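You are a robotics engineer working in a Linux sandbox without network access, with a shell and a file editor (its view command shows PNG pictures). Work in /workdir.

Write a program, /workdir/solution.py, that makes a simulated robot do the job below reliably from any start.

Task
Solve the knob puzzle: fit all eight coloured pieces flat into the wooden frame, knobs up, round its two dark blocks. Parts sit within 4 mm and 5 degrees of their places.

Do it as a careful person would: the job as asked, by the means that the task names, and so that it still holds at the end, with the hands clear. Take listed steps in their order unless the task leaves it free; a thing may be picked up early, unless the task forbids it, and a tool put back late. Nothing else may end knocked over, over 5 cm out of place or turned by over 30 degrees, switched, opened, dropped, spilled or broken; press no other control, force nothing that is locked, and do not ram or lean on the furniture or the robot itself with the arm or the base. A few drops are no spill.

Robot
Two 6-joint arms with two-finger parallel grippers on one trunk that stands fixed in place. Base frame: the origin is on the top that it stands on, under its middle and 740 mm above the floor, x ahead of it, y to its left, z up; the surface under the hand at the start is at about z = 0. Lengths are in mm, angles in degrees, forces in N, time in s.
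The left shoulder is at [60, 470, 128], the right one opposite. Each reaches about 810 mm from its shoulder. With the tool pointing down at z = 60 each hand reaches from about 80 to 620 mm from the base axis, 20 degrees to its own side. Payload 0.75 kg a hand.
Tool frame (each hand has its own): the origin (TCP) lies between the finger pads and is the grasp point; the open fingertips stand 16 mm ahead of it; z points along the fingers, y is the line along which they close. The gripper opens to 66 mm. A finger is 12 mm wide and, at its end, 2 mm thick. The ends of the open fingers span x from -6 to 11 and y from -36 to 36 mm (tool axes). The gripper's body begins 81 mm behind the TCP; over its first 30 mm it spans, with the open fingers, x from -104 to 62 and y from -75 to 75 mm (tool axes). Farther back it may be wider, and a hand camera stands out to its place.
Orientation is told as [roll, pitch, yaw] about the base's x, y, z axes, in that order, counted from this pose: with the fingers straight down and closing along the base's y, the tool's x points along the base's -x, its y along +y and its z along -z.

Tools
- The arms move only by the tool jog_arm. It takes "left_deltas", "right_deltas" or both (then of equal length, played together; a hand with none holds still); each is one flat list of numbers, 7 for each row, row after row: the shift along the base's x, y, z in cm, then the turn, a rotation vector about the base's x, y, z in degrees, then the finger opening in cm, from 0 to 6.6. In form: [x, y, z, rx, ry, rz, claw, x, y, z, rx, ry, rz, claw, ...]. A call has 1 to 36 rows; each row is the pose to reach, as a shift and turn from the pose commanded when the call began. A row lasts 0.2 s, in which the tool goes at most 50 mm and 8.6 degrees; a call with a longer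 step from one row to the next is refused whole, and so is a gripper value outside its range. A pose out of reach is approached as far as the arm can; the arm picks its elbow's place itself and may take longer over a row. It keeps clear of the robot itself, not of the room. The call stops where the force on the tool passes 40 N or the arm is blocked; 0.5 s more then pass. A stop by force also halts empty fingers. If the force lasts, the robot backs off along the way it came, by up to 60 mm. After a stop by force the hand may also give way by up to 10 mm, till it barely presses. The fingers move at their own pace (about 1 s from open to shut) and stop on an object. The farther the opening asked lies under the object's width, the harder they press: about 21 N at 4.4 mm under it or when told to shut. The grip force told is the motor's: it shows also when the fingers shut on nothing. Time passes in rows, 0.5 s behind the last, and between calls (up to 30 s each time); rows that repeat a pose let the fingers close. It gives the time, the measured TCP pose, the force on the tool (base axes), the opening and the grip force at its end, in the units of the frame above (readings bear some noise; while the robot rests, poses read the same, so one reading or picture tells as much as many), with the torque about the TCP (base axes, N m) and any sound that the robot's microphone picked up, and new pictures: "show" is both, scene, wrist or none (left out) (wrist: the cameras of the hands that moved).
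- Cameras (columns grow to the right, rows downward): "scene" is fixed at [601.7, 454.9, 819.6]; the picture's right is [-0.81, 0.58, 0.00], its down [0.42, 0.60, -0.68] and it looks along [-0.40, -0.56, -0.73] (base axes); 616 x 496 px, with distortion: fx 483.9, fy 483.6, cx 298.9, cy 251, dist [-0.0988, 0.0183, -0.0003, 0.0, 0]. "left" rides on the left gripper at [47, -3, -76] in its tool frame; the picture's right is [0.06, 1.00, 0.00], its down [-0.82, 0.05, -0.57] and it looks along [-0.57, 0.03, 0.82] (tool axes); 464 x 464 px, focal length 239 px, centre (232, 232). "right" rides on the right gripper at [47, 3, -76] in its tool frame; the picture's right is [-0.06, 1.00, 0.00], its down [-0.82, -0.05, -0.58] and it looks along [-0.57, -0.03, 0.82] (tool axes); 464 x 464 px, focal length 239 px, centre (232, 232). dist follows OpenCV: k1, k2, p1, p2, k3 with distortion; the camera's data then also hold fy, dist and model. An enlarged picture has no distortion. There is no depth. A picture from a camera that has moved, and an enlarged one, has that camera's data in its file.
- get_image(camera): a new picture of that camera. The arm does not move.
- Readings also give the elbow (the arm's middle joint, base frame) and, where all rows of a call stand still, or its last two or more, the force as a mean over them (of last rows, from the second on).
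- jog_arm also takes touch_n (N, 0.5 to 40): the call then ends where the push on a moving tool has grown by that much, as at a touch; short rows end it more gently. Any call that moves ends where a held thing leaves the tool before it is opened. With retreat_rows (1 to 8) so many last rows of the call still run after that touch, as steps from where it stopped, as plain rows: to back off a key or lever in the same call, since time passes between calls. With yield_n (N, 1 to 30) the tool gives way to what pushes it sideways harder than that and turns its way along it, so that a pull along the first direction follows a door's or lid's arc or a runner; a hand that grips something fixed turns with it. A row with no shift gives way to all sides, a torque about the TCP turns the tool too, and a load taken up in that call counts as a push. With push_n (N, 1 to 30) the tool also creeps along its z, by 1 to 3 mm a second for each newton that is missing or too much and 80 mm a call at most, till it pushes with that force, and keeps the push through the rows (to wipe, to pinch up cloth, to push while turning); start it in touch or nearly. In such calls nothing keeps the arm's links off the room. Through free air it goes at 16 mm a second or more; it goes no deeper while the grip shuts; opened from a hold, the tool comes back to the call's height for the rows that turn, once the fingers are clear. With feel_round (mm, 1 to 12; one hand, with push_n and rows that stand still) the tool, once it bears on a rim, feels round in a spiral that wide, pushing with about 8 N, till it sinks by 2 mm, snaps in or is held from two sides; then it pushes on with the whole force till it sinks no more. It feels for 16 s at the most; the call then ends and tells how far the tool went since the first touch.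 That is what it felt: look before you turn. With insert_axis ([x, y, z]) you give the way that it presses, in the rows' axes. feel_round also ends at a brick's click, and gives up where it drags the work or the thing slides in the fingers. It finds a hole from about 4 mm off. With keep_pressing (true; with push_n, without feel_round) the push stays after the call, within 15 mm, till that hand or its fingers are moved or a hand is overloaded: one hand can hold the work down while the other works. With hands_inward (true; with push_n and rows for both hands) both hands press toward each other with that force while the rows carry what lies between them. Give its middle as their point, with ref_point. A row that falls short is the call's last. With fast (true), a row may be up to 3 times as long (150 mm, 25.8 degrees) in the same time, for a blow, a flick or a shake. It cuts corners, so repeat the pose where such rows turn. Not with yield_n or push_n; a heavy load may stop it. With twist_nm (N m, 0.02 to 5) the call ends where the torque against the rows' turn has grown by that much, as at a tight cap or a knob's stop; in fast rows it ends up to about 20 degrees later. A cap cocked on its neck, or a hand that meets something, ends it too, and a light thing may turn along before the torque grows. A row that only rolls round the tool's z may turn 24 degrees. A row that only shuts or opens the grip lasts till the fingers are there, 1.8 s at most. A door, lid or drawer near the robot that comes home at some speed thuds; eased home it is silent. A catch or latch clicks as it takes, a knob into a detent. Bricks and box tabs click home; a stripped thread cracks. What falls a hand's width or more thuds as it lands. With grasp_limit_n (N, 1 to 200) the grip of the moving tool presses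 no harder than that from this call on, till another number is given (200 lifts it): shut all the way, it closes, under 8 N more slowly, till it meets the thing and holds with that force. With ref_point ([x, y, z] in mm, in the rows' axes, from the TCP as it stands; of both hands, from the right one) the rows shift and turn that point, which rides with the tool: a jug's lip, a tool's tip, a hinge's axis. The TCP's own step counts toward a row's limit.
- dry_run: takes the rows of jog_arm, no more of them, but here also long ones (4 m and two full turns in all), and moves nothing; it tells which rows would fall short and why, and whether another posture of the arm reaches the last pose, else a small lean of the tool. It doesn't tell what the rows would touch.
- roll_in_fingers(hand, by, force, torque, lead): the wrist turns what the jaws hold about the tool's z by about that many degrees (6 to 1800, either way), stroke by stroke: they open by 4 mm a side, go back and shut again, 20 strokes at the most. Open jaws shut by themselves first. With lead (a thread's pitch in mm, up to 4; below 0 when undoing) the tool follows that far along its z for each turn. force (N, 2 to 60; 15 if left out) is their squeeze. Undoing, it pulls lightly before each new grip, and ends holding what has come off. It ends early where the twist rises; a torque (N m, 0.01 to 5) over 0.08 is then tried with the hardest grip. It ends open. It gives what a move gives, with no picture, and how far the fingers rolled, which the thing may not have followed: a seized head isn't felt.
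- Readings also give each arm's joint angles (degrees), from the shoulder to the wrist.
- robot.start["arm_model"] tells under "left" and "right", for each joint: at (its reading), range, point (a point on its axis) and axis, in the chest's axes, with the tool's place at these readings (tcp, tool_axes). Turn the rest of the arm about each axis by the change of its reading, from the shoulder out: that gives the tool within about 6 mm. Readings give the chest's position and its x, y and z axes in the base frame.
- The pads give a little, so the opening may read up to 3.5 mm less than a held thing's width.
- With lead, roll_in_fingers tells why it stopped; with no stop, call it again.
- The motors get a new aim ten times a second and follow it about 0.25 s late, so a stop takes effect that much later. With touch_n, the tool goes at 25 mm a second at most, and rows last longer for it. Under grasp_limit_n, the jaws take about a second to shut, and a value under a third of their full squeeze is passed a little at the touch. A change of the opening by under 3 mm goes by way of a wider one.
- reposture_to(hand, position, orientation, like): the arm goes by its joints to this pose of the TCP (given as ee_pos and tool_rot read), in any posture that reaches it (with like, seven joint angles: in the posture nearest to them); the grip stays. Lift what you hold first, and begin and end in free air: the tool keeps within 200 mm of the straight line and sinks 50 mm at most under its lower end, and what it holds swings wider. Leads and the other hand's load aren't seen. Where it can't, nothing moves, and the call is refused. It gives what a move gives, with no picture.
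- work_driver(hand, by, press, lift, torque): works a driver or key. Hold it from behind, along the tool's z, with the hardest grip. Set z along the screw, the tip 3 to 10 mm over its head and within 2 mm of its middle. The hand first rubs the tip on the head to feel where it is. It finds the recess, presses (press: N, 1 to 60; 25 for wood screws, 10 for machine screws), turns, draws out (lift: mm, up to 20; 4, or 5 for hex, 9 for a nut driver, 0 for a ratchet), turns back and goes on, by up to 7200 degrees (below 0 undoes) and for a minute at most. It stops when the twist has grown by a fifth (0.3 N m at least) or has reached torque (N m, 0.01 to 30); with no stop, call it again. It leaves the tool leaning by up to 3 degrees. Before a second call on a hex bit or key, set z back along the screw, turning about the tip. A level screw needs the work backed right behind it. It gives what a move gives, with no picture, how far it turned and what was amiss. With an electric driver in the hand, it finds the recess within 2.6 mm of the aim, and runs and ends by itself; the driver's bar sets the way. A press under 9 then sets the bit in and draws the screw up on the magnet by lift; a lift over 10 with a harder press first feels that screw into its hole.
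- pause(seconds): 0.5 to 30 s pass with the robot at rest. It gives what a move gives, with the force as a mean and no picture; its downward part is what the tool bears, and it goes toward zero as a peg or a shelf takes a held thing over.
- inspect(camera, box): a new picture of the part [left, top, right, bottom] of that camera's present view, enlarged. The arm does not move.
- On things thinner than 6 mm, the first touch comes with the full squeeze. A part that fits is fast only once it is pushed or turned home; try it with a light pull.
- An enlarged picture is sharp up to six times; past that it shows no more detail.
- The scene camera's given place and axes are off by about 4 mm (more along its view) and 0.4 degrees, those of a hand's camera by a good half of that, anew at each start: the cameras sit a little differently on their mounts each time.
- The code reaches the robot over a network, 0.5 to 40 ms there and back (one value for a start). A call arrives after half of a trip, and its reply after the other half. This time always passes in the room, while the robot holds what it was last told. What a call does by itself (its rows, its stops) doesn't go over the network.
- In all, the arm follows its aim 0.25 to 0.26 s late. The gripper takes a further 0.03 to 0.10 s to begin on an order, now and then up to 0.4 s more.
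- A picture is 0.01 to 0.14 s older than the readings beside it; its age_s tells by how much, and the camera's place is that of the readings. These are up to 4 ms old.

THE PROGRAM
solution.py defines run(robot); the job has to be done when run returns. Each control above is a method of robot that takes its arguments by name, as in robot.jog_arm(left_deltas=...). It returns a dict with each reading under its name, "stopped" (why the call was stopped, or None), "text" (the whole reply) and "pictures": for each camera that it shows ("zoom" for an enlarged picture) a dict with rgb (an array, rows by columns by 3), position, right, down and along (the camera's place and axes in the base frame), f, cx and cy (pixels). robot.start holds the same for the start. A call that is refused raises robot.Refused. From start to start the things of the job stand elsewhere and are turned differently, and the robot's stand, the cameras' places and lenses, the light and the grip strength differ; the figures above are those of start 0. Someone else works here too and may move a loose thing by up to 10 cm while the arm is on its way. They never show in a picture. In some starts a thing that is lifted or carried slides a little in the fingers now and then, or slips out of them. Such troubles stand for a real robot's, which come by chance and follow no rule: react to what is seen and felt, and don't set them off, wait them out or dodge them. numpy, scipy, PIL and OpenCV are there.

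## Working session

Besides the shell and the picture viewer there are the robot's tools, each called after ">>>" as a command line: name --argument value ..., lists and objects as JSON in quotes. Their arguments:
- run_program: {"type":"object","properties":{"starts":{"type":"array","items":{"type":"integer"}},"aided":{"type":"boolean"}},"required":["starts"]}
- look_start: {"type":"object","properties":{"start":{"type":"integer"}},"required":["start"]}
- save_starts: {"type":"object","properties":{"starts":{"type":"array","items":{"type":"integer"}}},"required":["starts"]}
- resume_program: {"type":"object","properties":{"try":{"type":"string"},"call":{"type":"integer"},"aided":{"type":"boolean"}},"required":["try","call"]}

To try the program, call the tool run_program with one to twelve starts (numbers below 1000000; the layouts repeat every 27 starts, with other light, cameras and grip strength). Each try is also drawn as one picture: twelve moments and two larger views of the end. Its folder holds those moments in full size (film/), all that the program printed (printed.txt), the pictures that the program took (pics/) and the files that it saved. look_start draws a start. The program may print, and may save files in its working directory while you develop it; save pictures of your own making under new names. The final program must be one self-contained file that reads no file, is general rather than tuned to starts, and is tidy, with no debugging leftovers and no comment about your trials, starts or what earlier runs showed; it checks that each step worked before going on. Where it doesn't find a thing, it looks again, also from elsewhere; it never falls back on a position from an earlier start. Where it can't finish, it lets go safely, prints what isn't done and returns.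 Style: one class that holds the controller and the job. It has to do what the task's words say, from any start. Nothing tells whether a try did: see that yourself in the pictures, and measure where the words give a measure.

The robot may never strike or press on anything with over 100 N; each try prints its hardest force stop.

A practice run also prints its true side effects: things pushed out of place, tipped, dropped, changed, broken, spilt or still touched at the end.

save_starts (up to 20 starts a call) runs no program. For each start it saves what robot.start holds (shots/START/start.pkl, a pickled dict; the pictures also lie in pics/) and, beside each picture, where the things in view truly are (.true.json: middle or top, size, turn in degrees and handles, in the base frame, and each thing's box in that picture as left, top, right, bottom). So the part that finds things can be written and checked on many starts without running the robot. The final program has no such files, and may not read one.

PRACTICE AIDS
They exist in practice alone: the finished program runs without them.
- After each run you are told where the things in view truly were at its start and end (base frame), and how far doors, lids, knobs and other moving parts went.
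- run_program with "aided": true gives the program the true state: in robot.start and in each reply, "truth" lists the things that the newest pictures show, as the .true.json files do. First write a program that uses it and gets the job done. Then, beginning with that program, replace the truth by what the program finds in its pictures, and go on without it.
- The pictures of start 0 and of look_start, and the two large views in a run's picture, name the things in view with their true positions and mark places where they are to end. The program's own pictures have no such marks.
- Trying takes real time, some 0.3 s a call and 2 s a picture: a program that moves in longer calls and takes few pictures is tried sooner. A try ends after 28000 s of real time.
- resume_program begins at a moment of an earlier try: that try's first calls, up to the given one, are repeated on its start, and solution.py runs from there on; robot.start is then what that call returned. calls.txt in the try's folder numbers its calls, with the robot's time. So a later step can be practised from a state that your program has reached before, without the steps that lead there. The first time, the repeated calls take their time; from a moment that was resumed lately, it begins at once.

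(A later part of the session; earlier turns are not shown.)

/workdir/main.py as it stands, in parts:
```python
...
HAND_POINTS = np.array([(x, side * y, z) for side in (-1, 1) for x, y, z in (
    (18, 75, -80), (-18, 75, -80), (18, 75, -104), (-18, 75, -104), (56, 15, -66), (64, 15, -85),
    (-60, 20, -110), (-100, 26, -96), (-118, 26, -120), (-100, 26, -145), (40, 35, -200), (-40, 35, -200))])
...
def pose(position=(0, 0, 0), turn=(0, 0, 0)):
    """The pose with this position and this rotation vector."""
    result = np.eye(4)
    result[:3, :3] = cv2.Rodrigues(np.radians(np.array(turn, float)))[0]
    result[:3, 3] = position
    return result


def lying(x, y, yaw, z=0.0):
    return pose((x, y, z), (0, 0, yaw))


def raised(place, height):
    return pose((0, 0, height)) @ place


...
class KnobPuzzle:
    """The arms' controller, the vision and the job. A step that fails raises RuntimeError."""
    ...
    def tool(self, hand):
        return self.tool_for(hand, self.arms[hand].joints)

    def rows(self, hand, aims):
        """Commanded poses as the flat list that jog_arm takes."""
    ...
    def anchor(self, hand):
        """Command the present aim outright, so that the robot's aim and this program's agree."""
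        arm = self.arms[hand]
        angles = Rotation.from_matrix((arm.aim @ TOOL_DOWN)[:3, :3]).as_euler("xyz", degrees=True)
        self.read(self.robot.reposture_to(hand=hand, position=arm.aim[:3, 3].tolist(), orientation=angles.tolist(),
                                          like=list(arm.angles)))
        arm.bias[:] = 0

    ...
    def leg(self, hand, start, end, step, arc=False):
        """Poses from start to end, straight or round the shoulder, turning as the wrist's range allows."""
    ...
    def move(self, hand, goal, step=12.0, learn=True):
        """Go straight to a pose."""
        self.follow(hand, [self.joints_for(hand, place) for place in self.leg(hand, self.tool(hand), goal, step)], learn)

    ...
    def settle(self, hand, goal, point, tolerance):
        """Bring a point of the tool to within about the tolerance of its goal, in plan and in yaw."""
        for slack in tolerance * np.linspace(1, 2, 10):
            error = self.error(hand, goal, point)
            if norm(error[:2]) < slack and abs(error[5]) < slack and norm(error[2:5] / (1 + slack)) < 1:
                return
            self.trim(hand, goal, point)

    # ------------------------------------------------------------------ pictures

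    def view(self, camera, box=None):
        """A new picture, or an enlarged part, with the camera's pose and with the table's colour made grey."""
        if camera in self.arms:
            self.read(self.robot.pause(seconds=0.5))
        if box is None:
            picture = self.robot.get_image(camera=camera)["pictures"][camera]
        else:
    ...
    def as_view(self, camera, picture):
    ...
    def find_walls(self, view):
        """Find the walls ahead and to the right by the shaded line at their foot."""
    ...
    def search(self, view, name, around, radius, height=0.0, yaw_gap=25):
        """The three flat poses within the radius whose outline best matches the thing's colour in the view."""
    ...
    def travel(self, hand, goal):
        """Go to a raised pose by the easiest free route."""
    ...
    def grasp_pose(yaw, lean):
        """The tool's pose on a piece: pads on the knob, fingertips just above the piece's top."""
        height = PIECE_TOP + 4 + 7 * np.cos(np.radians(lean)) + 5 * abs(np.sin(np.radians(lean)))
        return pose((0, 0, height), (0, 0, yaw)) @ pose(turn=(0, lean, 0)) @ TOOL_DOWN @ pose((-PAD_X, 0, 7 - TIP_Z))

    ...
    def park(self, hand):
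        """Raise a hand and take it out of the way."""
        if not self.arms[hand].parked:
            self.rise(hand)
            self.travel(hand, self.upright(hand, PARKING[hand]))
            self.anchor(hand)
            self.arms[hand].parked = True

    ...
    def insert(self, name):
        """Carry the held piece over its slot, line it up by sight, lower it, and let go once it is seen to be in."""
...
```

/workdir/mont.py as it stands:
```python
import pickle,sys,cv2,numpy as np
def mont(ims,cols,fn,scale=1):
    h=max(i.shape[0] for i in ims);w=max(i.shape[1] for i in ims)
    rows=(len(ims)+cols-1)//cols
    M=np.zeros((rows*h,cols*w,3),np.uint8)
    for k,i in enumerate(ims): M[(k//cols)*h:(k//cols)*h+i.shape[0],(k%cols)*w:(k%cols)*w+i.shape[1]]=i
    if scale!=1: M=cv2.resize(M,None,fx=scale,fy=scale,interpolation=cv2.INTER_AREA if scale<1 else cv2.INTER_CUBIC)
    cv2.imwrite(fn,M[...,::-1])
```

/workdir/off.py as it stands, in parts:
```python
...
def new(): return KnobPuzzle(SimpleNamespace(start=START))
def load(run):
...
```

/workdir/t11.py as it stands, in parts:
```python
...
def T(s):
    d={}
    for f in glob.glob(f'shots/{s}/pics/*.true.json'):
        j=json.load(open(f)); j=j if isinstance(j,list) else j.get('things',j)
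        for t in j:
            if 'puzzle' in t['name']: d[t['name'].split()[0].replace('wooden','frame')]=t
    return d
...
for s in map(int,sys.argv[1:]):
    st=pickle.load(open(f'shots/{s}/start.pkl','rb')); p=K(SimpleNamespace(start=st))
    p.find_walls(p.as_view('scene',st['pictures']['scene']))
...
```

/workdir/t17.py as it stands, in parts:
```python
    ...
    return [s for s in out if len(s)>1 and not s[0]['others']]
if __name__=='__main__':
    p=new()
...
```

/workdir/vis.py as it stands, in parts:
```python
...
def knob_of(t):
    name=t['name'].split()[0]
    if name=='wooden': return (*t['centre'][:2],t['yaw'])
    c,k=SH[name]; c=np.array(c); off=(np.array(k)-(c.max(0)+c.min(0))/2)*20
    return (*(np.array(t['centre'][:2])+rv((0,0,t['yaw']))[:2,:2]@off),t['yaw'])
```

```bash
cd /workdir && ls runs/021_start14 runs/021_start24 && grep -n "dry" runs/021_start14/dev.txt | head -12 | cut -c1-600
```

```text
runs/021_start14:
calls.txt
dev.txt
film
film.png
fits.pkl
pics
printed.txt
solution.py

runs/021_start24:
calls.txt
dev.txt
film
film.png
fits.pkl
pics
printed.txt
solution.py
241:   dry: right hand would fall short: row 17 (row 17: the arm would meet the robot's body; short by 70.0 mm and 0.0 degrees; no clear posture reaches the last pose from here)
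242:   dry: right hand would fall short: row 18 (row 18: the arm would meet the robot's body; short by 70.0 mm and 0.0 degrees; no clear posture reaches the last pose from here)
243:   dry: right hand would fall short: row 16 (row 16: the arm would meet the robot's body; short by 71.0 mm and 0.0 degrees; no clear posture reaches the last pose from here)
244:   dry: right hand would fall short: row 23 (row 23: the arm would meet the robot's body; short by 73.0 mm and 0.0 degrees; no clear posture reaches the last pose from here)
245:   dry: right hand would fall short: row 28 (row 28: the arm would meet the robot's body; short by 74.0 mm and 0.0 degrees; no clear posture reaches the last pose from here)
246:   dry: right hand would fall short: row 13 (row 13: the arm would meet the robot's body; short by 60.0 mm and 0.0 degrees; no clear posture reaches the last pose from here)
247:   dry: right hand would fall short: row 16 (row 16: the arm would meet the robot's body; short by 70.0 mm and 0.0 degrees; no clear posture reaches the last pose from here)
248:   dry: right hand would fall short: row 15 (row 15: the arm would meet the robot's body; short by 73.0 mm and 0.0 degrees; no clear posture reaches the last pose from here)
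249:   dry: right hand would fall short: row 28 (row 28: the arm would meet the robot's body; short by 74.0 mm and 0.0 degrees; no clear posture reaches the last pose from here)
250:   dry: right hand would fall short: row 23 (row 23: the arm would meet the robot's body; short by 71.0 mm and 1.0 degrees; no clear posture reaches the last pose from here)
251:   dry: right hand would fall short: row 28 (row 28: the arm would meet the robot's body; short by 73.0 mm and 0.0 degrees; no clear posture reaches the last pose from here)
252:   dry: right hand would fall short: row 29 (row 29: the arm would meet the robot's body; short by 67.0 mm and 0.0 degrees; no clear posture reaches the last pose from here)
```

```bash
cd /workdir && cat > t25.py <<'EOF'
from off import *
import json,glob
from vis import knob_of
def T(s):
    d={}
    for f in glob.glob(f'shots/{s}/pics/*.true.json'):
        j=json.load(open(f)); j=j if isinstance(j,list) else j.get('things',j)
        for t in j:
            if 'puzzle' in t['name']: d[t['name'].split()[0].replace('wooden','frame')]=t
    return d
if __name__=='__main__':
  for s in range(27):
    st=pickle.load(open(f'shots/{s}/start.pkl','rb')); p=KnobPuzzle(SimpleNamespace(start=st))
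    p.find_walls(p.as_view('scene',st['pictures']['scene']))
    d=T(s); o=[]
    for n,t in d.items():
        k=np.array(knob_of(t)); r=norm(k[:2]-(60,-470)); m=norm(k[:2]-(-10,0))
        if r<240 or m<220 or (n=='frame' and r<330): o.append(f'{n}({k[0]:.0f},{k[1]:.0f}) r{r:.0f} m{m:.0f}')
    print(s,len(d),{a:int(b) for a,b in p.walls.items()},*o)
EOF
python3 t25.py; sed -n 225,241p runs/021_start14/dev.txt | cut -c1-200
```

```text
0 8 {0: 744, 1: 586}
1 9 {0: 746, 1: 604} frame(191,-211) r290 m291 purple(237,-493) r179 m551
2 9 {0: 738, 1: 696} frame(346,-352) r309 m501 red(198,-320) r204 m382 green(156,5) r485 m166 purple(189,-568) r162 m602
3 9 {0: 752, 1: 594} orange(275,-378) r234 m474 purple(247,-492) r188 m555
4 9 {0: 730} white(126,28) r502 m139
5 9 {0: 690} orange(131,-310) r175 m340 purple(252,-351) r226 m438 white(200,12) r502 m210
6 9 {0: 758, 1: 596} yellow(256,-515) r201 m580 pink(153,76) r554 m180
7 9 {0: 726, 1: 594} red(174,-49) r437 m190 purple(98,-312) r162 m330
8 9 {0: 740, 1: 606} blue(262,-496) r203 m566 green(147,94) r571 m183
9 9 {0: 702, 1: 586} blue(30,-254) r218 m257 green(193,73) r559 m216
10 9 {0: 744, 1: 590} yellow(295,-447) r236 m541 purple(204,-381) r169 m437
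11 9 {0: 752, 1: 606} orange(221,-320) r220 m395 pink(116,6) r479 m126
12 9 {0: 730} yellow(237,-434) r180 m500 orange(139,-297) r190 m333
13 9 {1: 586} green(200,50) r538 m216
14 9 {0: 646, 1: 704} blue(90,-289) r183 m306 orange(228,-541) r183 m591 pink(136,16) r492 m147 purple(135,-570) r125 m589
15 9 {0: 750, 1: 620} orange(265,-510) r209 m580
16 8 {0: 736, 1: 584} orange(247,-433) r191 m503
17 9 {0: 742, 1: 584} green(155,-13) r467 m166 orange(193,-389) r155 m439
18 9 {0: 636, 1: 608} red(139,95) r570 m176 yellow(148,-254) r233 m299 orange(273,-474) r213 m552 pink(143,-98) r381 m182 purple(224,-346) r206 m418
19 9 {0: 634, 1: 610} red(204,-42) r452 m218 blue(274,-491) r215 m568 yellow(6,-184) r291 m184 orange(221,-378) r186 m443
20 9 {0: 756, 1: 582} blue(172,-303) r201 m354 green(108,51) r523 m128
21 9 {0: 738, 1: 616} pink(174,-117) r371 m218 purple(221,-440) r164 m496
22 9 {0: 754, 1: 602} blue(206,-363) r181 m423 green(200,50) r539 m216
23 9 {0: 644, 1: 594} blue(127,-241) r238 m277 yellow(277,-370) r239 m468 green(153,-54) r426 m171 orange(210,-454) r151 m504 pink(169,95) r575 m203
24 9 {0: 758, 1: 588} blue(245,-401) r198 m475
25 9 {1: 586} green(168,73) r553 m192 purple(233,-404) r185 m471
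26 9 {0: 736, 1: 590} frame(219,-261) r263 m347 blue(258,-422) r204 m500
 513     fit sight [401.9 -285.8 1.8 y-36.1 t0.0] sh0.92 n206 sc179 [0.11, 0.08, 0.18]
 516     settle 0.5 2 [-0.2 -0.2 -0.   0.1  0.2  0. ]
 522   LOWER orange (-0.1 0.0 11.1 F0) (-0.2 -0.5 9.0 F-1) (-0.1 0.1 5.4 F-1) (-0.3 -0.3 2.0 F-0) (0.3 0.5 1.1 F1) (0.3 0.9 0.8 F3)
 524     check_grip orange [413.8 -232.7 12.9 y-35.4 t0.9] sh0.94 n51 sc43 near 1.11 t3.3 TRUE[ 414.5 -233.6  -35. ] z10 t1
 524     fit sight [401.7 -286.0 1.8 y-36.2 t0.0] sh0.87 n179 sc137 [0.12, 0.09, 0.19]
 524 SABOTAGE small orange [-2.0 -1.0 0.0 y0.3 t0.0] aside 1.7 up 1.8 TRUE[ 414.5 -233.6  -35. ] z10 t1
 533   locate right frame [402.4 -285.7 1.8 y-35.5 t0.3] sh0.98 n658 sc600 TRUE[ 403. -288.  -36.] z0 t0
 535     fit frame_view [402.5 -285.9 1.9 y-35.5 t0.3] sh0.91 n613 sc532 [0.06, 0.06, 0.15]
 539   locate right frame [402.3 -286.0 2.2 y-35.7 t0.1] sh0.97 n667 sc610 TRUE[ 403. -288.  -36.] z0 t0
 541     fit frame_view [402.3 -286.1 2.3 y-35.7 t0.1] sh0.94 n644 sc566 [0.05, 0.07, 0.15]
 541     seat red [-0.3 -0.1 0.0 y-0.1 t0.0] sh0.91 n166 sc149 aside0.3 free [-0.4 -0.1 0.2 y-0.1 t0.7] up0.4 0.99 TRUE[ 406.1 -352.1  -36. ] z10 t0
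 541     seat pink [-0.3 -0.6 0.0 y-0.4 t0.0] sh1.00 n182 sc175 aside0.9 free [-0.3 -0.7 0.0 y-0.4 t0.3] up0.1 1.00 TRUE[ 429. -320.  -36.] z10 t0
 541     seat yellow [-0.0 0.0 0.0 y-0.1 t0.0] sh1.00 n147 sc138 aside0.1 free [-0.1 0.1 0.5 y-0.2 t1.0] up0.7 1.02 TRUE[ 452.9 -287.1  -36. ] z10 t0
 541     seat blue [0.1 -0.2 -0.0 y0.3 t0.0] sh1.00 n171 sc161 aside0.3 free [0.4 -0.3 -0.5 y0.2 t2.1] up0.1 1.03 TRUE[ 409.  -280.2  -36. ] z10 t0
 541     seat orange [-1.9 0.3 0.0 y0.3 t0.0] sh0.99 n147 sc131 aside2.0 free [-2.1 0.2 0.7 y0.5 t1.3] up1.0 1.02 TRUE[ 414.5 -233.6  -35. ] z10 t0
 541 OVERVIEW [402.5 -285.7 2.5 y-35.7 t0.0] [-1.6  0.8 -0. ] -1.5 [ 45.8   1.8 -74.6] {0: 648, 1: 704} seated 5 bias [0.02, 0.02, 0.03, -0.03, 0.03, 0.09] drag [ 0.  -0.1  0.5  0.3  1.   0.7]
   dry: right hand would fall short: row 17 (row 17: the arm would meet the robot's body; short by 70.0 mm and 0.0 degrees; no clear posture reaches the last pose from here)
```

```bash
cd /workdir && cat > t26.py <<'EOF'
from off import *
ims=[]
for s in (14,):
    st=pickle.load(open(f'shots/{s}/start.pkl','rb'))
    ims.append(st['pictures']['scene']['rgb'])
cv2.imwrite('pics/m.png',cv2.resize(np.hstack(ims),None,fx=2,fy=2,interpolation=cv2.INTER_CUBIC)[...,::-1])
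EOF
python3 t26.py
```

```text
(no output)
```

View /workdir/pics/m.png

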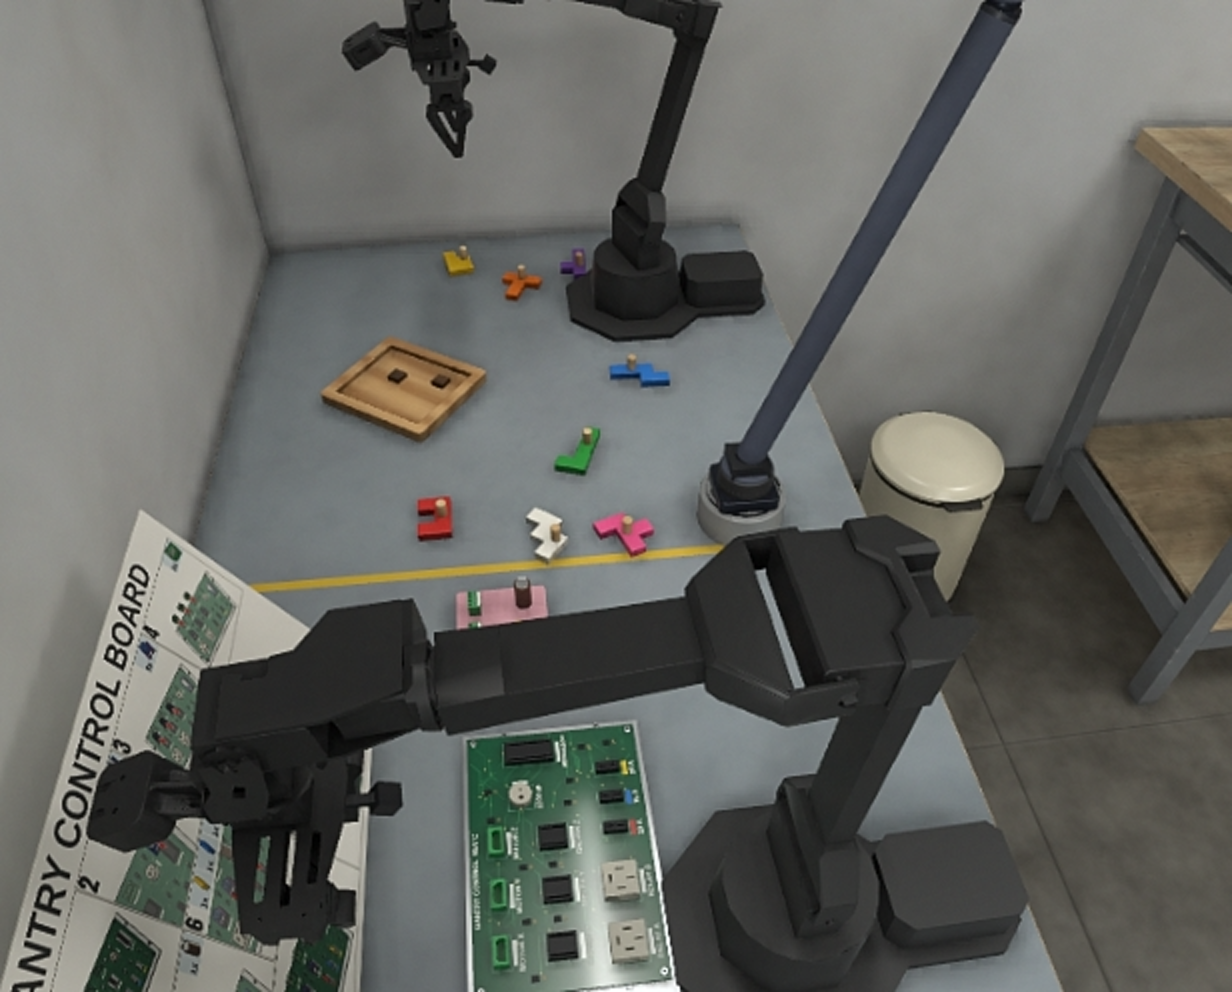

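```bash
cd /workdir && cat > probe_base.py <<'EOF'
from main import *
import re,pickle
def run(robot):
    p=KnobPuzzle(robot); p.extent[:]=(700,680,0)
    p.park('left'); p.park('right'); out=[]; f=open('probe.txt','w')
    R=np.arange(200,85,-5)
    for az,claws in ((-53,(6.6,3.2)),(0,(3.2,)),(22,(3.2,)),(75,(3.2,))):
      for claw in claws:
        p.arms['right'].claw=claw
        for lean in (0,20,-20,35,-35) if az!=-53 or claw==6.6 else (0,10,-10,20,-20,28,-28,35,-35,42,-42):
          line=[]
          for yaw in range(-150,151,30):
            g=p.grasp_pose(yaw,lean)
            T=[lying(60+r*np.cos(np.radians(az)),-470+r*np.sin(np.radians(az)),az)@g for r in R]
            first=raised(lying(60+260*np.cos(np.radians(az)),-470+260*np.sin(np.radians(az)),az)@g,80)
            route=p.leg('right',p.tool('right'),first,60,arc=True); route=route[::-1][::len(route)//10+1][::-1]
            t=robot.dry_run(right_deltas=p.rows('right',route+T))['text']
            m=re.search(r'fall short: rows? (\d+)',t)
            k=int(m.group(1))-1-len(route) if m else len(R)
            out.append((az,claw,lean,yaw,k,t,len(route))); line.append('  - ' if k<=0 else f'{R[k-1]:3d}'+('b' if 'body' in t else 'j' if m else ' '))
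          print(az,claw,f'{lean:3d}',*line,file=f,flush=True)
    pickle.dump(out,open('probe.pkl','wb'))
EOF
cat > solution.py <<'EOF'
import sys; sys.path.insert(0,'/workdir')
from probe_base import run
EOF
```

```text
(no output)
```

>>> run_program --starts '[14]' --aided true

```text
start 14: the program ran to its end; ended at 17 s after 347 calls; force stops 0; side effects: none; picture: runs/022_start14/film.png
truly, at the start (base frame, mm): wooden puzzle frame middle [403.0, -288.0, 9.0], turned -36.0 degrees; red puzzle piece middle [359.0, -35.0, 16.0], turned -88.0 degrees; blue puzzle piece middle [80.0, -279.0, 16.0], turned 88.0 degrees; yellow puzzle piece middle [328.0, -610.0, 16.0], turned 10.0 degrees; green puzzle piece middle [179.0, -137.0, 16.0], turned -110.0 degrees; orange puzzle piece middle [236.0, -523.0, 16.0], turned 157.0 degrees; pink puzzle piece middle [136.0, 16.0, 16.0], turned -161.0 degrees; purple puzzle piece middle [144.0, -581.0, 16.0], turned -3.0 degrees; white puzzle piece middle [235.0, 6.0, 16.0], turned -39.0 degrees; control board leaflet middle [514.0, 390.0, 133.0], turned -90.0 degrees; purple stepper driver middle [315.0, 549.0, 12.0], turned -180.0 degrees; purple stepper driver middle [315.0, 607.0, 12.0], turned 95.0 degrees; purple stepper driver middle [315.0, 665.0, 12.0], turned -86.0 degrees; pink parts holder middle [285.0, 155.0, 8.0], turned -90.0 degrees; green terminal block middle [313.0, 113.0, 20.0], turned -90.0 degrees; brown capacitor middle [261.0, 111.0, 29.0], turned -90.0 degrees
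truly, at the end (base frame, mm): wooden puzzle frame middle [403.0, -288.0, 9.0], turned -36.0 degrees; red puzzle piece middle [359.0, -35.0, 16.0], turned -88.0 degrees; blue puzzle piece middle [80.0, -279.0, 16.0], turned 88.0 degrees; yellow puzzle piece middle [328.0, -610.0, 16.0], turned 10.0 degrees; green puzzle piece middle [179.0, -137.0, 16.0], turned -110.0 degrees; orange puzzle piece middle [236.0, -523.0, 16.0], turned 157.0 degrees; purple puzzle piece middle [144.0, -581.0, 16.0], turned -3.0 degrees; purple stepper driver middle [315.0, 549.0, 12.0], turned -180.0 degrees; control board leaflet middle [514.0, 390.0, 133.0], turned -90.0 degrees; green terminal block middle [313.0, 155.0, 20.0], turned -90.0 degrees; pink parts holder middle [285.0, 155.0, 8.0], turned -90.0 degrees; purple stepper driver middle [315.0, 607.0, 12.0], turned 95.0 degrees; green terminal block middle [313.0, 113.0, 20.0], turned -90.0 degrees; purple stepper driver middle [315.0, 665.0, 12.0], turned -86.0 degrees
```

```bash
cd /workdir && cat runs/022_start14/probe.txt; python3 -c "
import pickle
o=pickle.load(open('runs/022_start14/probe.pkl','rb'))
for x in o[:3]+o[60:62]: print(x)
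"
```

```text
-53 6.6   0 170b 180b 175b 175b 145b 135b 160b 180b 175b 180b 150b
-53 6.6  20   -  185b 170b 150b 125b 120b 140b 165b 175b 190b 195b
-53 6.6 -20 145b 170b 175b 185b 180b 190b 180b 185b 170b 155b 130b
-53 6.6  35   -    -  165b 140b 115b 115b 135b 155b 175b   -    - 
-53 6.6 -35 135b 160b 175b   -  200b   -  200b 200b 165b 145b 120b
-53 3.2   0 170b 180b 175b 175b 145b 135b 160b 180b 175b 180b 150b
-53 3.2  10 175b 180b 175b 165b 135b 125b 150b 170b 175b 185b 165b
-53 3.2 -10 155b 175b 175b 180b 155b 145b 170b 180b 175b 165b 140b
-53 3.2  20   -  185b 170b 150b 125b 120b 140b 165b 175b 190b 195b
-53 3.2 -20 145b 170b 175b 185b 180b 190b 180b 185b 170b 155b 130b
-53 3.2  28   -  185b 170b 140b 120b 115b 135b 160b 175b 195b   - 
-53 3.2 -28 140b 165b 175b 190b 195b   -  190b 185b 170b 145b 120b
-53 3.2  35   -    -  165b 140b 115b 115b 135b 155b 175b   -    - 
-53 3.2 -35 135b 160b 175b   -  200b   -  200b 200b 165b 145b 120b
-53 3.2  42   -    -  165b 140b 115b 115b 135b 150b 175b   -    - 
-53 3.2 -42 135b 155b 175b   -    -    -    -    -  165b 140b 120b
0 3.2   0 165b 170b 170b 175b 160b 135b 160b 170b 170b 175b 165b
0 3.2  20 200b 185b 170b 165b 140b 115b 135b 160b 170b 185b 185b
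0 3.2 -20 140b 165b 170b 180b 180b 185b 185b 180b 170b 165b 145b
0 3.2  35   -    -  175b 155b 135b 115b 130b 155b 175b   -    - 
0 3.2 -35 135b 155b 170b 190b 195b   -    -    -  175b 160b 135b
22 3.2   0 165b 180b 175b 180b 150b 135b 160b 180b 175b 180b 155b
22 3.2  20 200b 190b 175b 160b 130b 120b 140b 165b 175b 190b 195b
22 3.2 -20 145b 170b 175b 190b 180b 190b 180b 190b 175b 165b 135b
22 3.2  35   -    -  170b 150b 125b 115b 135b 155b 175b   -    - 
22 3.2 -35 135b 160b 175b 195b 195b   -  200b 190b 170b 150b 130b
75 3.2   0 160b 165b 165b 165b 155b 130b 155b 165b 165b 170b 160b
75 3.2  20 180b 180b 165b 160b 135b 110b 135b 160b 165b 180b   - 
75 3.2 -20 140b 160b 165b 175b 175b 180b 175b 175b 165b 160b 140b
75 3.2  35   -  200b 175b 150b 130b 110b 130b 150b 175b   -    - 
75 3.2 -35 130b 150b 175b 200b 190b   -  200b 190b 170b 155b 130b
(-53, 6.6, 0, -150, 7, "right hand would fall short: row 18, 19, 20, 21, 22, 23, 24, 25, 26, 27, 28, 29, 30, 31, 32, 33 (row 18: the arm would meet the robot's body; short by 3.0 mm and 0.0 degrees; no clear posture reaches the last pose from here)", 10)
(-53, 6.6, 0, -120, 5, "right hand would fall short: row 15, 16, 17, 18, 19, 20, 21, 22, 23, 24, 25, 26, 27, 28, 29, 30, 31, 32 (row 15: the arm would meet the robot's body; short by 4.0 mm and 0.0 degrees; no clear posture reaches the last pose from here)", 9)
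(-53, 6.6, 0, -90, 6, "right hand would fall short: row 16, 17, 18, 19, 20, 21, 22, 23, 24, 25, 26, 27, 28, 29, 30, 31, 32 (row 16: the arm would meet the robot's body; short by 4.0 mm and 0.0 degrees; no clear posture reaches the last pose from here)", 9)
(-53, 3.2, 0, 0, 14, "right hand would fall short: row 23, 24, 25, 26, 27, 28, 29, 30, 31 (row 23: the arm would meet the robot's body; short by 6.0 mm and 0.0 degrees; no clear posture reaches the last pose from here)", 8)
(-53, 3.2, 0, 30, 9, "right hand would fall short: row 19, 20, 21, 22, 23, 24, 25, 26, 27, 28, 29, 30, 31, 32 (row 19: the arm would meet the robot's body; short by 8.0 mm and 0.0 degrees; no clear posture reaches the last pose from here)", 9)
```

```bash
cd /workdir && cat > t27.py <<'EOF'
from off import *
from scipy.optimize import least_squares, differential_evolution
o=pickle.load(open('runs/022_start14/probe.pkl','rb')); R=np.arange(200,85,-5); p=new()
D=[(az,lean,yaw,R[k-1]-2.5 if k>0 else 203) for az,claw,lean,yaw,k,t,n in o if claw==3.2]
G=np.array([p.grasp_pose(y,l) for _,l,y,_ in D]); obs=np.array([d[3] for d in D]); rs=np.arange(95,215,1.)
def pred(q):
    R0,Z0,R1,a,d,b,c=q
    F=np.array([(x,s*y,z) for s in(-1,1) for x,y,z in ((9,36,14),(-5,36,14),(a,b,-c),(-d,b,-c))])
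    P=np.vstack([HAND_POINTS,F]); W=np.einsum('nij,pj->npi',G[:,:3,:3],P)+G[:,None,:3,3]
    Rz=np.maximum(R1,R0-np.maximum(W[...,2]-Z0,0)*3)
    need=np.sqrt(np.maximum(Rz**2-W[...,1]**2,0))-W[...,0]
    need[Rz<abs(W[...,1])]=0
    return np.minimum(need.max(1),203)
r=differential_evolution(lambda q:np.mean(abs(pred(q)-obs)**1.5),[(90,130),(50,120),(30,80),(5,45),(5,45),(30,80),(20,80)],seed=1,tol=1e-3)
print(r.x,r.fun); e=pred(r.x)-obs; print(np.percentile(e,[0,5,25,50,75,95,100]))
for i in range(0,121,11): print(D[i][1],np.round(e[i:i+11]).astype(int))
EOF
python3 t27.py
```

```text
[107.92  86.59  55.98  27.65  25.89  61.23  42.16] 11.427371368972281
[-13.98  -6.65  -3.5    0.     3.49  11.49  25.5 ]
0 [-9 -2 -6  0  9 -7 -6 -5 -6 -2 11]
10 [ -7   2  -4   5   9 -14  -6   0  -4  -3   3]
-10 [-6 -3 -5  0 12 24 -3  0 -5  7  9]
20 [ 0  0  2 13  9 -8 -6 -2 -3 -5 10]
-20 [-7 -4 -4 -1  0 -5  0 -1  1 11  8]
28 [ 0  3  2 17 12 -3 -3 -3 -3 -7  0]
-28 [-7 -5 -3 -4  2  0  7  1  2 15 13]
35 [ 0  0  6 12 17 -3 -3 -3 -4  0  0]
-35 [-2 -5 -4 -7  1  0  1 -1  6 10 13]
42 [ 0  0  5  6 17 -3 -3 -4 -5  0  0]
-42 [-2 -6 -4  0  0  0  0  0  6  9 13]
```

```bash
cd /workdir && cat > probe_base.py <<'EOF'
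from main import *
import re,pickle
def run(robot):
    p=KnobPuzzle(robot); p.extent[:]=(700,680,0)
    p.park('left'); p.park('right'); out=[]; f=open('probe.txt','w')
    print([j['range'] for j in robot.start['arm_model']['right']['joints']] if 'joints' in robot.start['arm_model']['right'] else robot.start['arm_model']['right'],file=f)
    R=np.arange(150,103,-2)
    def one(az,yaw,lean,dz=0):
        g=raised(p.grasp_pose(yaw,lean),dz)
        T=[lying(60+r*np.cos(np.radians(az)),-470+r*np.sin(np.radians(az)),az)@g for r in R]
        first=raised(lying(60+260*np.cos(np.radians(az)),-470+260*np.sin(np.radians(az)),az)@g,80)
        route=p.leg('right',p.tool('right'),first,60,arc=True); route=route[::-1][::len(route)//10+1][::-1]
        t=robot.dry_run(right_deltas=p.rows('right',route+T))['text']
        m=re.search(r'fall short: rows? (\d+)',t)
        k=int(m.group(1))-1-len(route) if m else len(R)
        out.append((az,lean,yaw,dz,k,t,len(route))); return '  - ' if k<=0 else f'{R[k-1]:3d}'+('b' if 'body' in t else 'j' if m else ' ')
    for dz in (0,8):
      for lean in (10,20,28,35):
        print(dz,lean,*[one(-53,y,lean,dz) for y in (-24,-12,0,6,12,18,24,30,36)],file=f,flush=True)
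      for lean in (-15,-20,-28,-35):
        print(dz,lean,*[one(-53,y,lean,dz) for y in (150,162,174,-178,-172,-166,-160,-154)],file=f,flush=True)
    for az in range(-90,121,10):
        print('az',az,*[one(az,y,28) for y in (-30,0,30)],file=f,flush=True)
    pickle.dump(out,open('probe.pkl','wb'))
    az=-20; g=p.grasp_pose(0,20); at=lambda r: lying(60+r*np.cos(np.radians(az)),-470+r*np.sin(np.radians(az)),az)@g
    p.travel('right',raised(at(140),120)); p.anchor('right'); p.move('right',raised(at(140),30)); 
    arm=p.arms['right']; start=arm.aim.copy()
    x=robot.jog_arm(right_deltas=p.rows('right',[pose(at(140-d)[:3,3]-at(140)[:3,3])@start for d in (10,20,30,40,40,40)]))
    print(start[:3,3],x['text'],x['stopped'],file=f)
    x=robot.jog_arm(right_deltas=[0,0,0,0,0,0,6.6]*2); print(x['text'],file=f)
    d=(at(180)[:3,3]-at(140)[:3,3])/10
    x=robot.jog_arm(right_deltas=[*map(float,d),0,0,0,6.6]*3); print(x['text'],file=f,flush=True)
EOF
```

```text
(no output)
```

>>> run_program --starts '[14]' --aided true

```text
start 14: the program ran to its end; ended at 23 s after 215 calls; force stops 0; side effects: none; picture: runs/023_start14/film.png
truly, at the start (base frame, mm): wooden puzzle frame middle [403.0, -288.0, 9.0], turned -36.0 degrees; red puzzle piece middle [359.0, -35.0, 16.0], turned -88.0 degrees; blue puzzle piece middle [80.0, -279.0, 16.0], turned 88.0 degrees; yellow puzzle piece middle [328.0, -610.0, 16.0], turned 10.0 degrees; green puzzle piece middle [179.0, -137.0, 16.0], turned -110.0 degrees; orange puzzle piece middle [236.0, -523.0, 16.0], turned 157.0 degrees; pink puzzle piece middle [136.0, 16.0, 16.0], turned -161.0 degrees; purple puzzle piece middle [144.0, -581.0, 16.0], turned -3.0 degrees; white puzzle piece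 middle [235.0, 6.0, 16.0], turned -39.0 degrees; control board leaflet middle [514.0, 390.0, 133.0], turned -90.0 degrees; purple stepper driver middle [315.0, 549.0, 12.0], turned -180.0 degrees; purple stepper driver middle [315.0, 607.0, 12.0], turned 95.0 degrees; purple stepper driver middle [315.0, 665.0, 12.0], turned -86.0 degrees; pink parts holder middle [285.0, 155.0, 8.0], turned -90.0 degrees; green terminal block middle [313.0, 113.0, 20.0], turned -90.0 degrees; brown capacitor middle [261.0, 111.0, 29.0], turned -90.0 degrees
truly, at the end (base frame, mm): wooden puzzle frame middle [403.0, -288.0, 9.0], turned -36.0 degrees; red puzzle piece middle [359.0, -35.0, 16.0], turned -88.0 degrees; blue puzzle piece middle [80.0, -279.0, 16.0], turned 88.0 degrees; yellow puzzle piece middle [328.0, -610.0, 16.0], turned 10.0 degrees; green puzzle piece middle [179.0, -137.0, 16.0], turned -110.0 degrees; orange puzzle piece middle [236.0, -523.0, 16.0], turned 157.0 degrees; purple puzzle piece middle [144.0, -581.0, 16.0], turned -3.0 degrees; purple stepper driver middle [315.0, 549.0, 12.0], turned -180.0 degrees; control board leaflet middle [514.0, 390.0, 133.0], turned -90.0 degrees; green terminal block middle [313.0, 155.0, 20.0], turned -90.0 degrees; pink parts holder middle [285.0, 155.0, 8.0], turned -90.0 degrees; purple stepper driver middle [315.0, 607.0, 12.0], turned 95.0 degrees; green terminal block middle [313.0, 113.0, 20.0], turned -90.0 degrees; purple stepper driver middle [315.0, 665.0, 12.0], turned -86.0 degrees
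```

```bash
cd /workdir && grep -v "^left_\|^chest\|^truth" runs/023_start14/probe.txt | cut -c1-400
```

```text
{'at': [17.53, -17.05, 0.0, 90.95, -0.04, 107.13, 17.37], 'range': [[-175.0, 175.0], [-104.0, 70.0], [0.0, 0.0], [2.0, 178.0], [-175.0, 175.0], [-105.0, 126.0], [-175.0, 175.0]], 'point': [[60.0, -470.0, -48.0], [60.0, -470.0, 0.0], [60.0, -470.0, 0.0], [30.4, -479.3, 304.3], [213.7, -421.5, 359.7], [305.3, -392.5, 387.5], [303.5, -393.1, 282.7]], 'axis': [[0.0, 0.0, 1.0], [-0.3012, 0.9536, 0.0], 
0 10 126b 114b 124b 128b 132b 138b 144b 150b   - 
0 20 116b 108b 116b 120b 124b 128b 132b 138b 146b
0 28 112b 108b 116b 120b 122b 126b 132b 136b 140b
0 35 112b 108b 114b 120b 122b 126b 130b 134b 138b
0 -15 130b 120b 116b   -  128b 132b 138b 144b
0 -20 126b 114b 144j   -  124b 128b 132b 138b
0 -28 118b 108b   -    -  126b 126b 130b 134b
0 -35 118b 110b   -    -    -  126b 130b 132b
8 10 126b 114b 120b 124b 130b 134b 140b 146b   - 
8 20 114b 110b 118b 122b 126b 130b 132b 136b 142b
8 28 116b 110b 118b 122b 126b 130b 132b 136b 140b
8 35 116b 112b 118b 122b 126b 130b 134b 136b 140b
8 -15 130b 118b 116b   -  128b 132b 138b 142b
8 -20 126b 114b 144j   -  124b 128b 132b 138b
8 -28 120b 110b   -    -  126b 128b 130b 134b
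8 -35 120b 110b   -    -    -  128b 130b 134b
az -90 132b 114b 118b
az -80 130b 110b 124b
az -70 124b 110b 130b
az -60 118b 114b 134b
az -50 120b 116b 136b
az -40 128b 116b 134b
az -30 132b 112b 132b
az -20 136b 116b 126b
az -10 136b 116b 126b
az 0 132b 114b 132b
az 10 128b 114b 134b
az 20 124b 116b 136b
az 30 130b 114b 134b
az 40 134b 114b 130b
az 50 136b 116b 124b
az 60 134b 114b 120b
az 70 132b 112b 124b
az 80 126b 110b 130b
az 90 120b 112b 132b
az 100 122b 114b 132b
az 110 128b 112b 130b
az 120 132b 110b 128b
[ 201.39683106 -521.46423773   65.14860413] t: 21.2
right_ee_pos: [182.2, -514.1, 63.5]
right_tool_rot: [-0.2, 19.0, -20.2]
right_ft_force: [2.2, -0.5, -0.7]
right_wrist_torque: [-0.03, -0.05, 0.07]
right_opening: 66.3
right_grip_force: 0.1
right_joint angles: [-19.8, -20.0, 0.0, 146.4, -0.1, 72.6, 0.4]
right_elbow: [15.5, -451.4, 431.7]
right hand out of reach, approached as far as the arm can: row 3 (row 3: the arm would meet the robot's body; short by 10.0 mm and 0.0 degrees)
right joints allow a turn about the tool's z of: [0.0, -10.0]
t: 22.1
right_ee_pos: [181.8, -513.9, 63.6]
right_tool_rot: [-0.2, 19.0, -20.2]
right_ft_force: [3.1, -1.4, -1.4]
right_mean force: [2.52, -1.47, -0.35]
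right_wrist_torque: [-0.03, -0.06, 0.03]
right_opening: 66.3
right_grip_force: 0.2
right_joint angles: [-19.8, -20.1, 0.0, 146.4, -0.1, 72.7, 0.4]
right_elbow: [15.5, -451.4, 431.7]
right joints allow a turn about the tool's z of: [0.0, -10.0]
t: 23.2
right_ee_pos: [213.4, -524.8, 61.6]
right_tool_rot: [-0.1, 19.7, -20.2]
right_ft_force: [-2.7, 2.0, -1.3]
right_mean force: [-2.04, 1.04, -0.42]
right_wrist_torque: [-0.05, 0.05, -0.04]
right_opening: 66.3
right_grip_force: 0.1
right_joint angles: [-19.7, -12.4, 0.0, 140.3, 0.0, 71.8, 0.4]
right_elbow: [52.4, -468.1, 434.0]
right joints allow a turn about the tool's z of: [170.0, -170.0]
```

```bash
cd /workdir && cat > t27.py <<'EOF'
from off import *
from scipy.optimize import least_squares, differential_evolution
o=pickle.load(open('runs/022_start14/probe.pkl','rb')); R=np.arange(200,85,-5); p=new()
D=[(az,lean,yaw,R[k-1]-2.5 if k>0 else 203) for az,claw,lean,yaw,k,t,n in o if claw==3.2]
o=pickle.load(open('runs/023_start14/probe.pkl','rb')); R=np.arange(150,103,-2)
D+=[(az,lean,yaw,R[k-1]-1) for az,lean,yaw,dz,k,t,n in o if k>0 and dz==0 and 'body' in t and abs(yaw)<170]
G=np.array([p.grasp_pose(y,l) for _,l,y,_ in D]); obs=np.array([d[3] for d in D]); AZ=np.array([d[0] for d in D])
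def pred(q):
    R0,Z0,R1,a,b,c,w,x0=q
    F=np.array([(x,s*y,z) for s in(-1,0,1) for x,y,z in ((x0,w,14),(a,b,-c),(-a,b,-c))])
    P=np.vstack([HAND_POINTS,F]); W=np.einsum('nij,pj->npi',G[:,:3,:3],P)+G[:,None,:3,3]
    Rz=np.maximum(R1,R0-np.maximum(W[...,2]-Z0,0)*3)
    need=np.sqrt(np.maximum(Rz**2-W[...,1]**2,0))-W[...,0]
    need[Rz<abs(W[...,1])]=0
    return np.minimum(need.max(1),203)
r=differential_evolution(lambda q:np.mean(abs(pred(q)-obs)**1.5),[(90,130),(50,120),(30,80),(5,45),(30,80),(20,80),(20,70),(0,6)],seed=1,tol=1e-3)
print(r.x,r.fun); e=pred(r.x)-obs; print(np.percentile(e,[0,5,25,50,75,95,100]))
for i in range(0,121,11): print(D[i][1],np.round(e[i:i+11]).astype(int))
print([(d[1],d[2],int(x)) for d,x in zip(D,e) if d[0]==-53 and abs(d[2])>150])
EOF
python3 t27.py; grep -n "dry" runs/0{19,20}_start*/dev.txt | cut -c1-170 | awk -F: '{print $1}' | uniq -c; grep -h "SAYS" runs/0{19,20,21}_start*/dev.txt | grep -v "stops so far" | cut -c1-200 | head -20
```

```text
[110.15  84.54  41.8   26.11  59.12  43.86  42.42   3.56] 11.903342446911013
[-10.87  -6.99  -3.87   0.     4.    10.6   25.5 ]
0 [-9 -2 -6  0 10  1 -5 -5 -6 -2 11]
10 [-5  3 -4  4 10  1 -5 -1 -4 -2  5]
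-10 [-4 -2 -5  0  9 20 -6  0 -5  8 11]
20 [ 0  1  2 12  9 -4 -6 -3 -3 -4 10]
-20 [-5 -4 -4 -1  3 -3  3 -1  1 11 10]
28 [ 0  3  2 16 11  0 -4 -4 -3 -7  0]
-28 [-11  -6  -4  -4   4   0   9   1   1  14   9]
35 [ 0  0  6 11 16  1 -4 -4 -4  0  0]
-35 [ -5  -5  -4 -11   3   0   3  -5   6  10  10]
42 [ 0  0  5 10 16  1 -4  0 -5  0  0]
-42 [-4 -6 -4  0  0  0  0  0  6  9 11]
[(-15, 162, 10), (-15, -166, -2), (-15, -160, -5), (-15, -154, -4), (-20, 162, 10), (-20, -166, -7), (-20, -160, -5), (-20, -154, -4), (-28, 162, 10), (-28, -166, -10), (-28, -160, -9), (-28, -154, -9), (-35, 162, 9), (-35, -166, -9), (-35, -160, -9), (-35, -154, -6)]
     10 runs/019_start2/dev.txt
      3 runs/019_start21/dev.txt
      3 runs/020_start10/dev.txt
```

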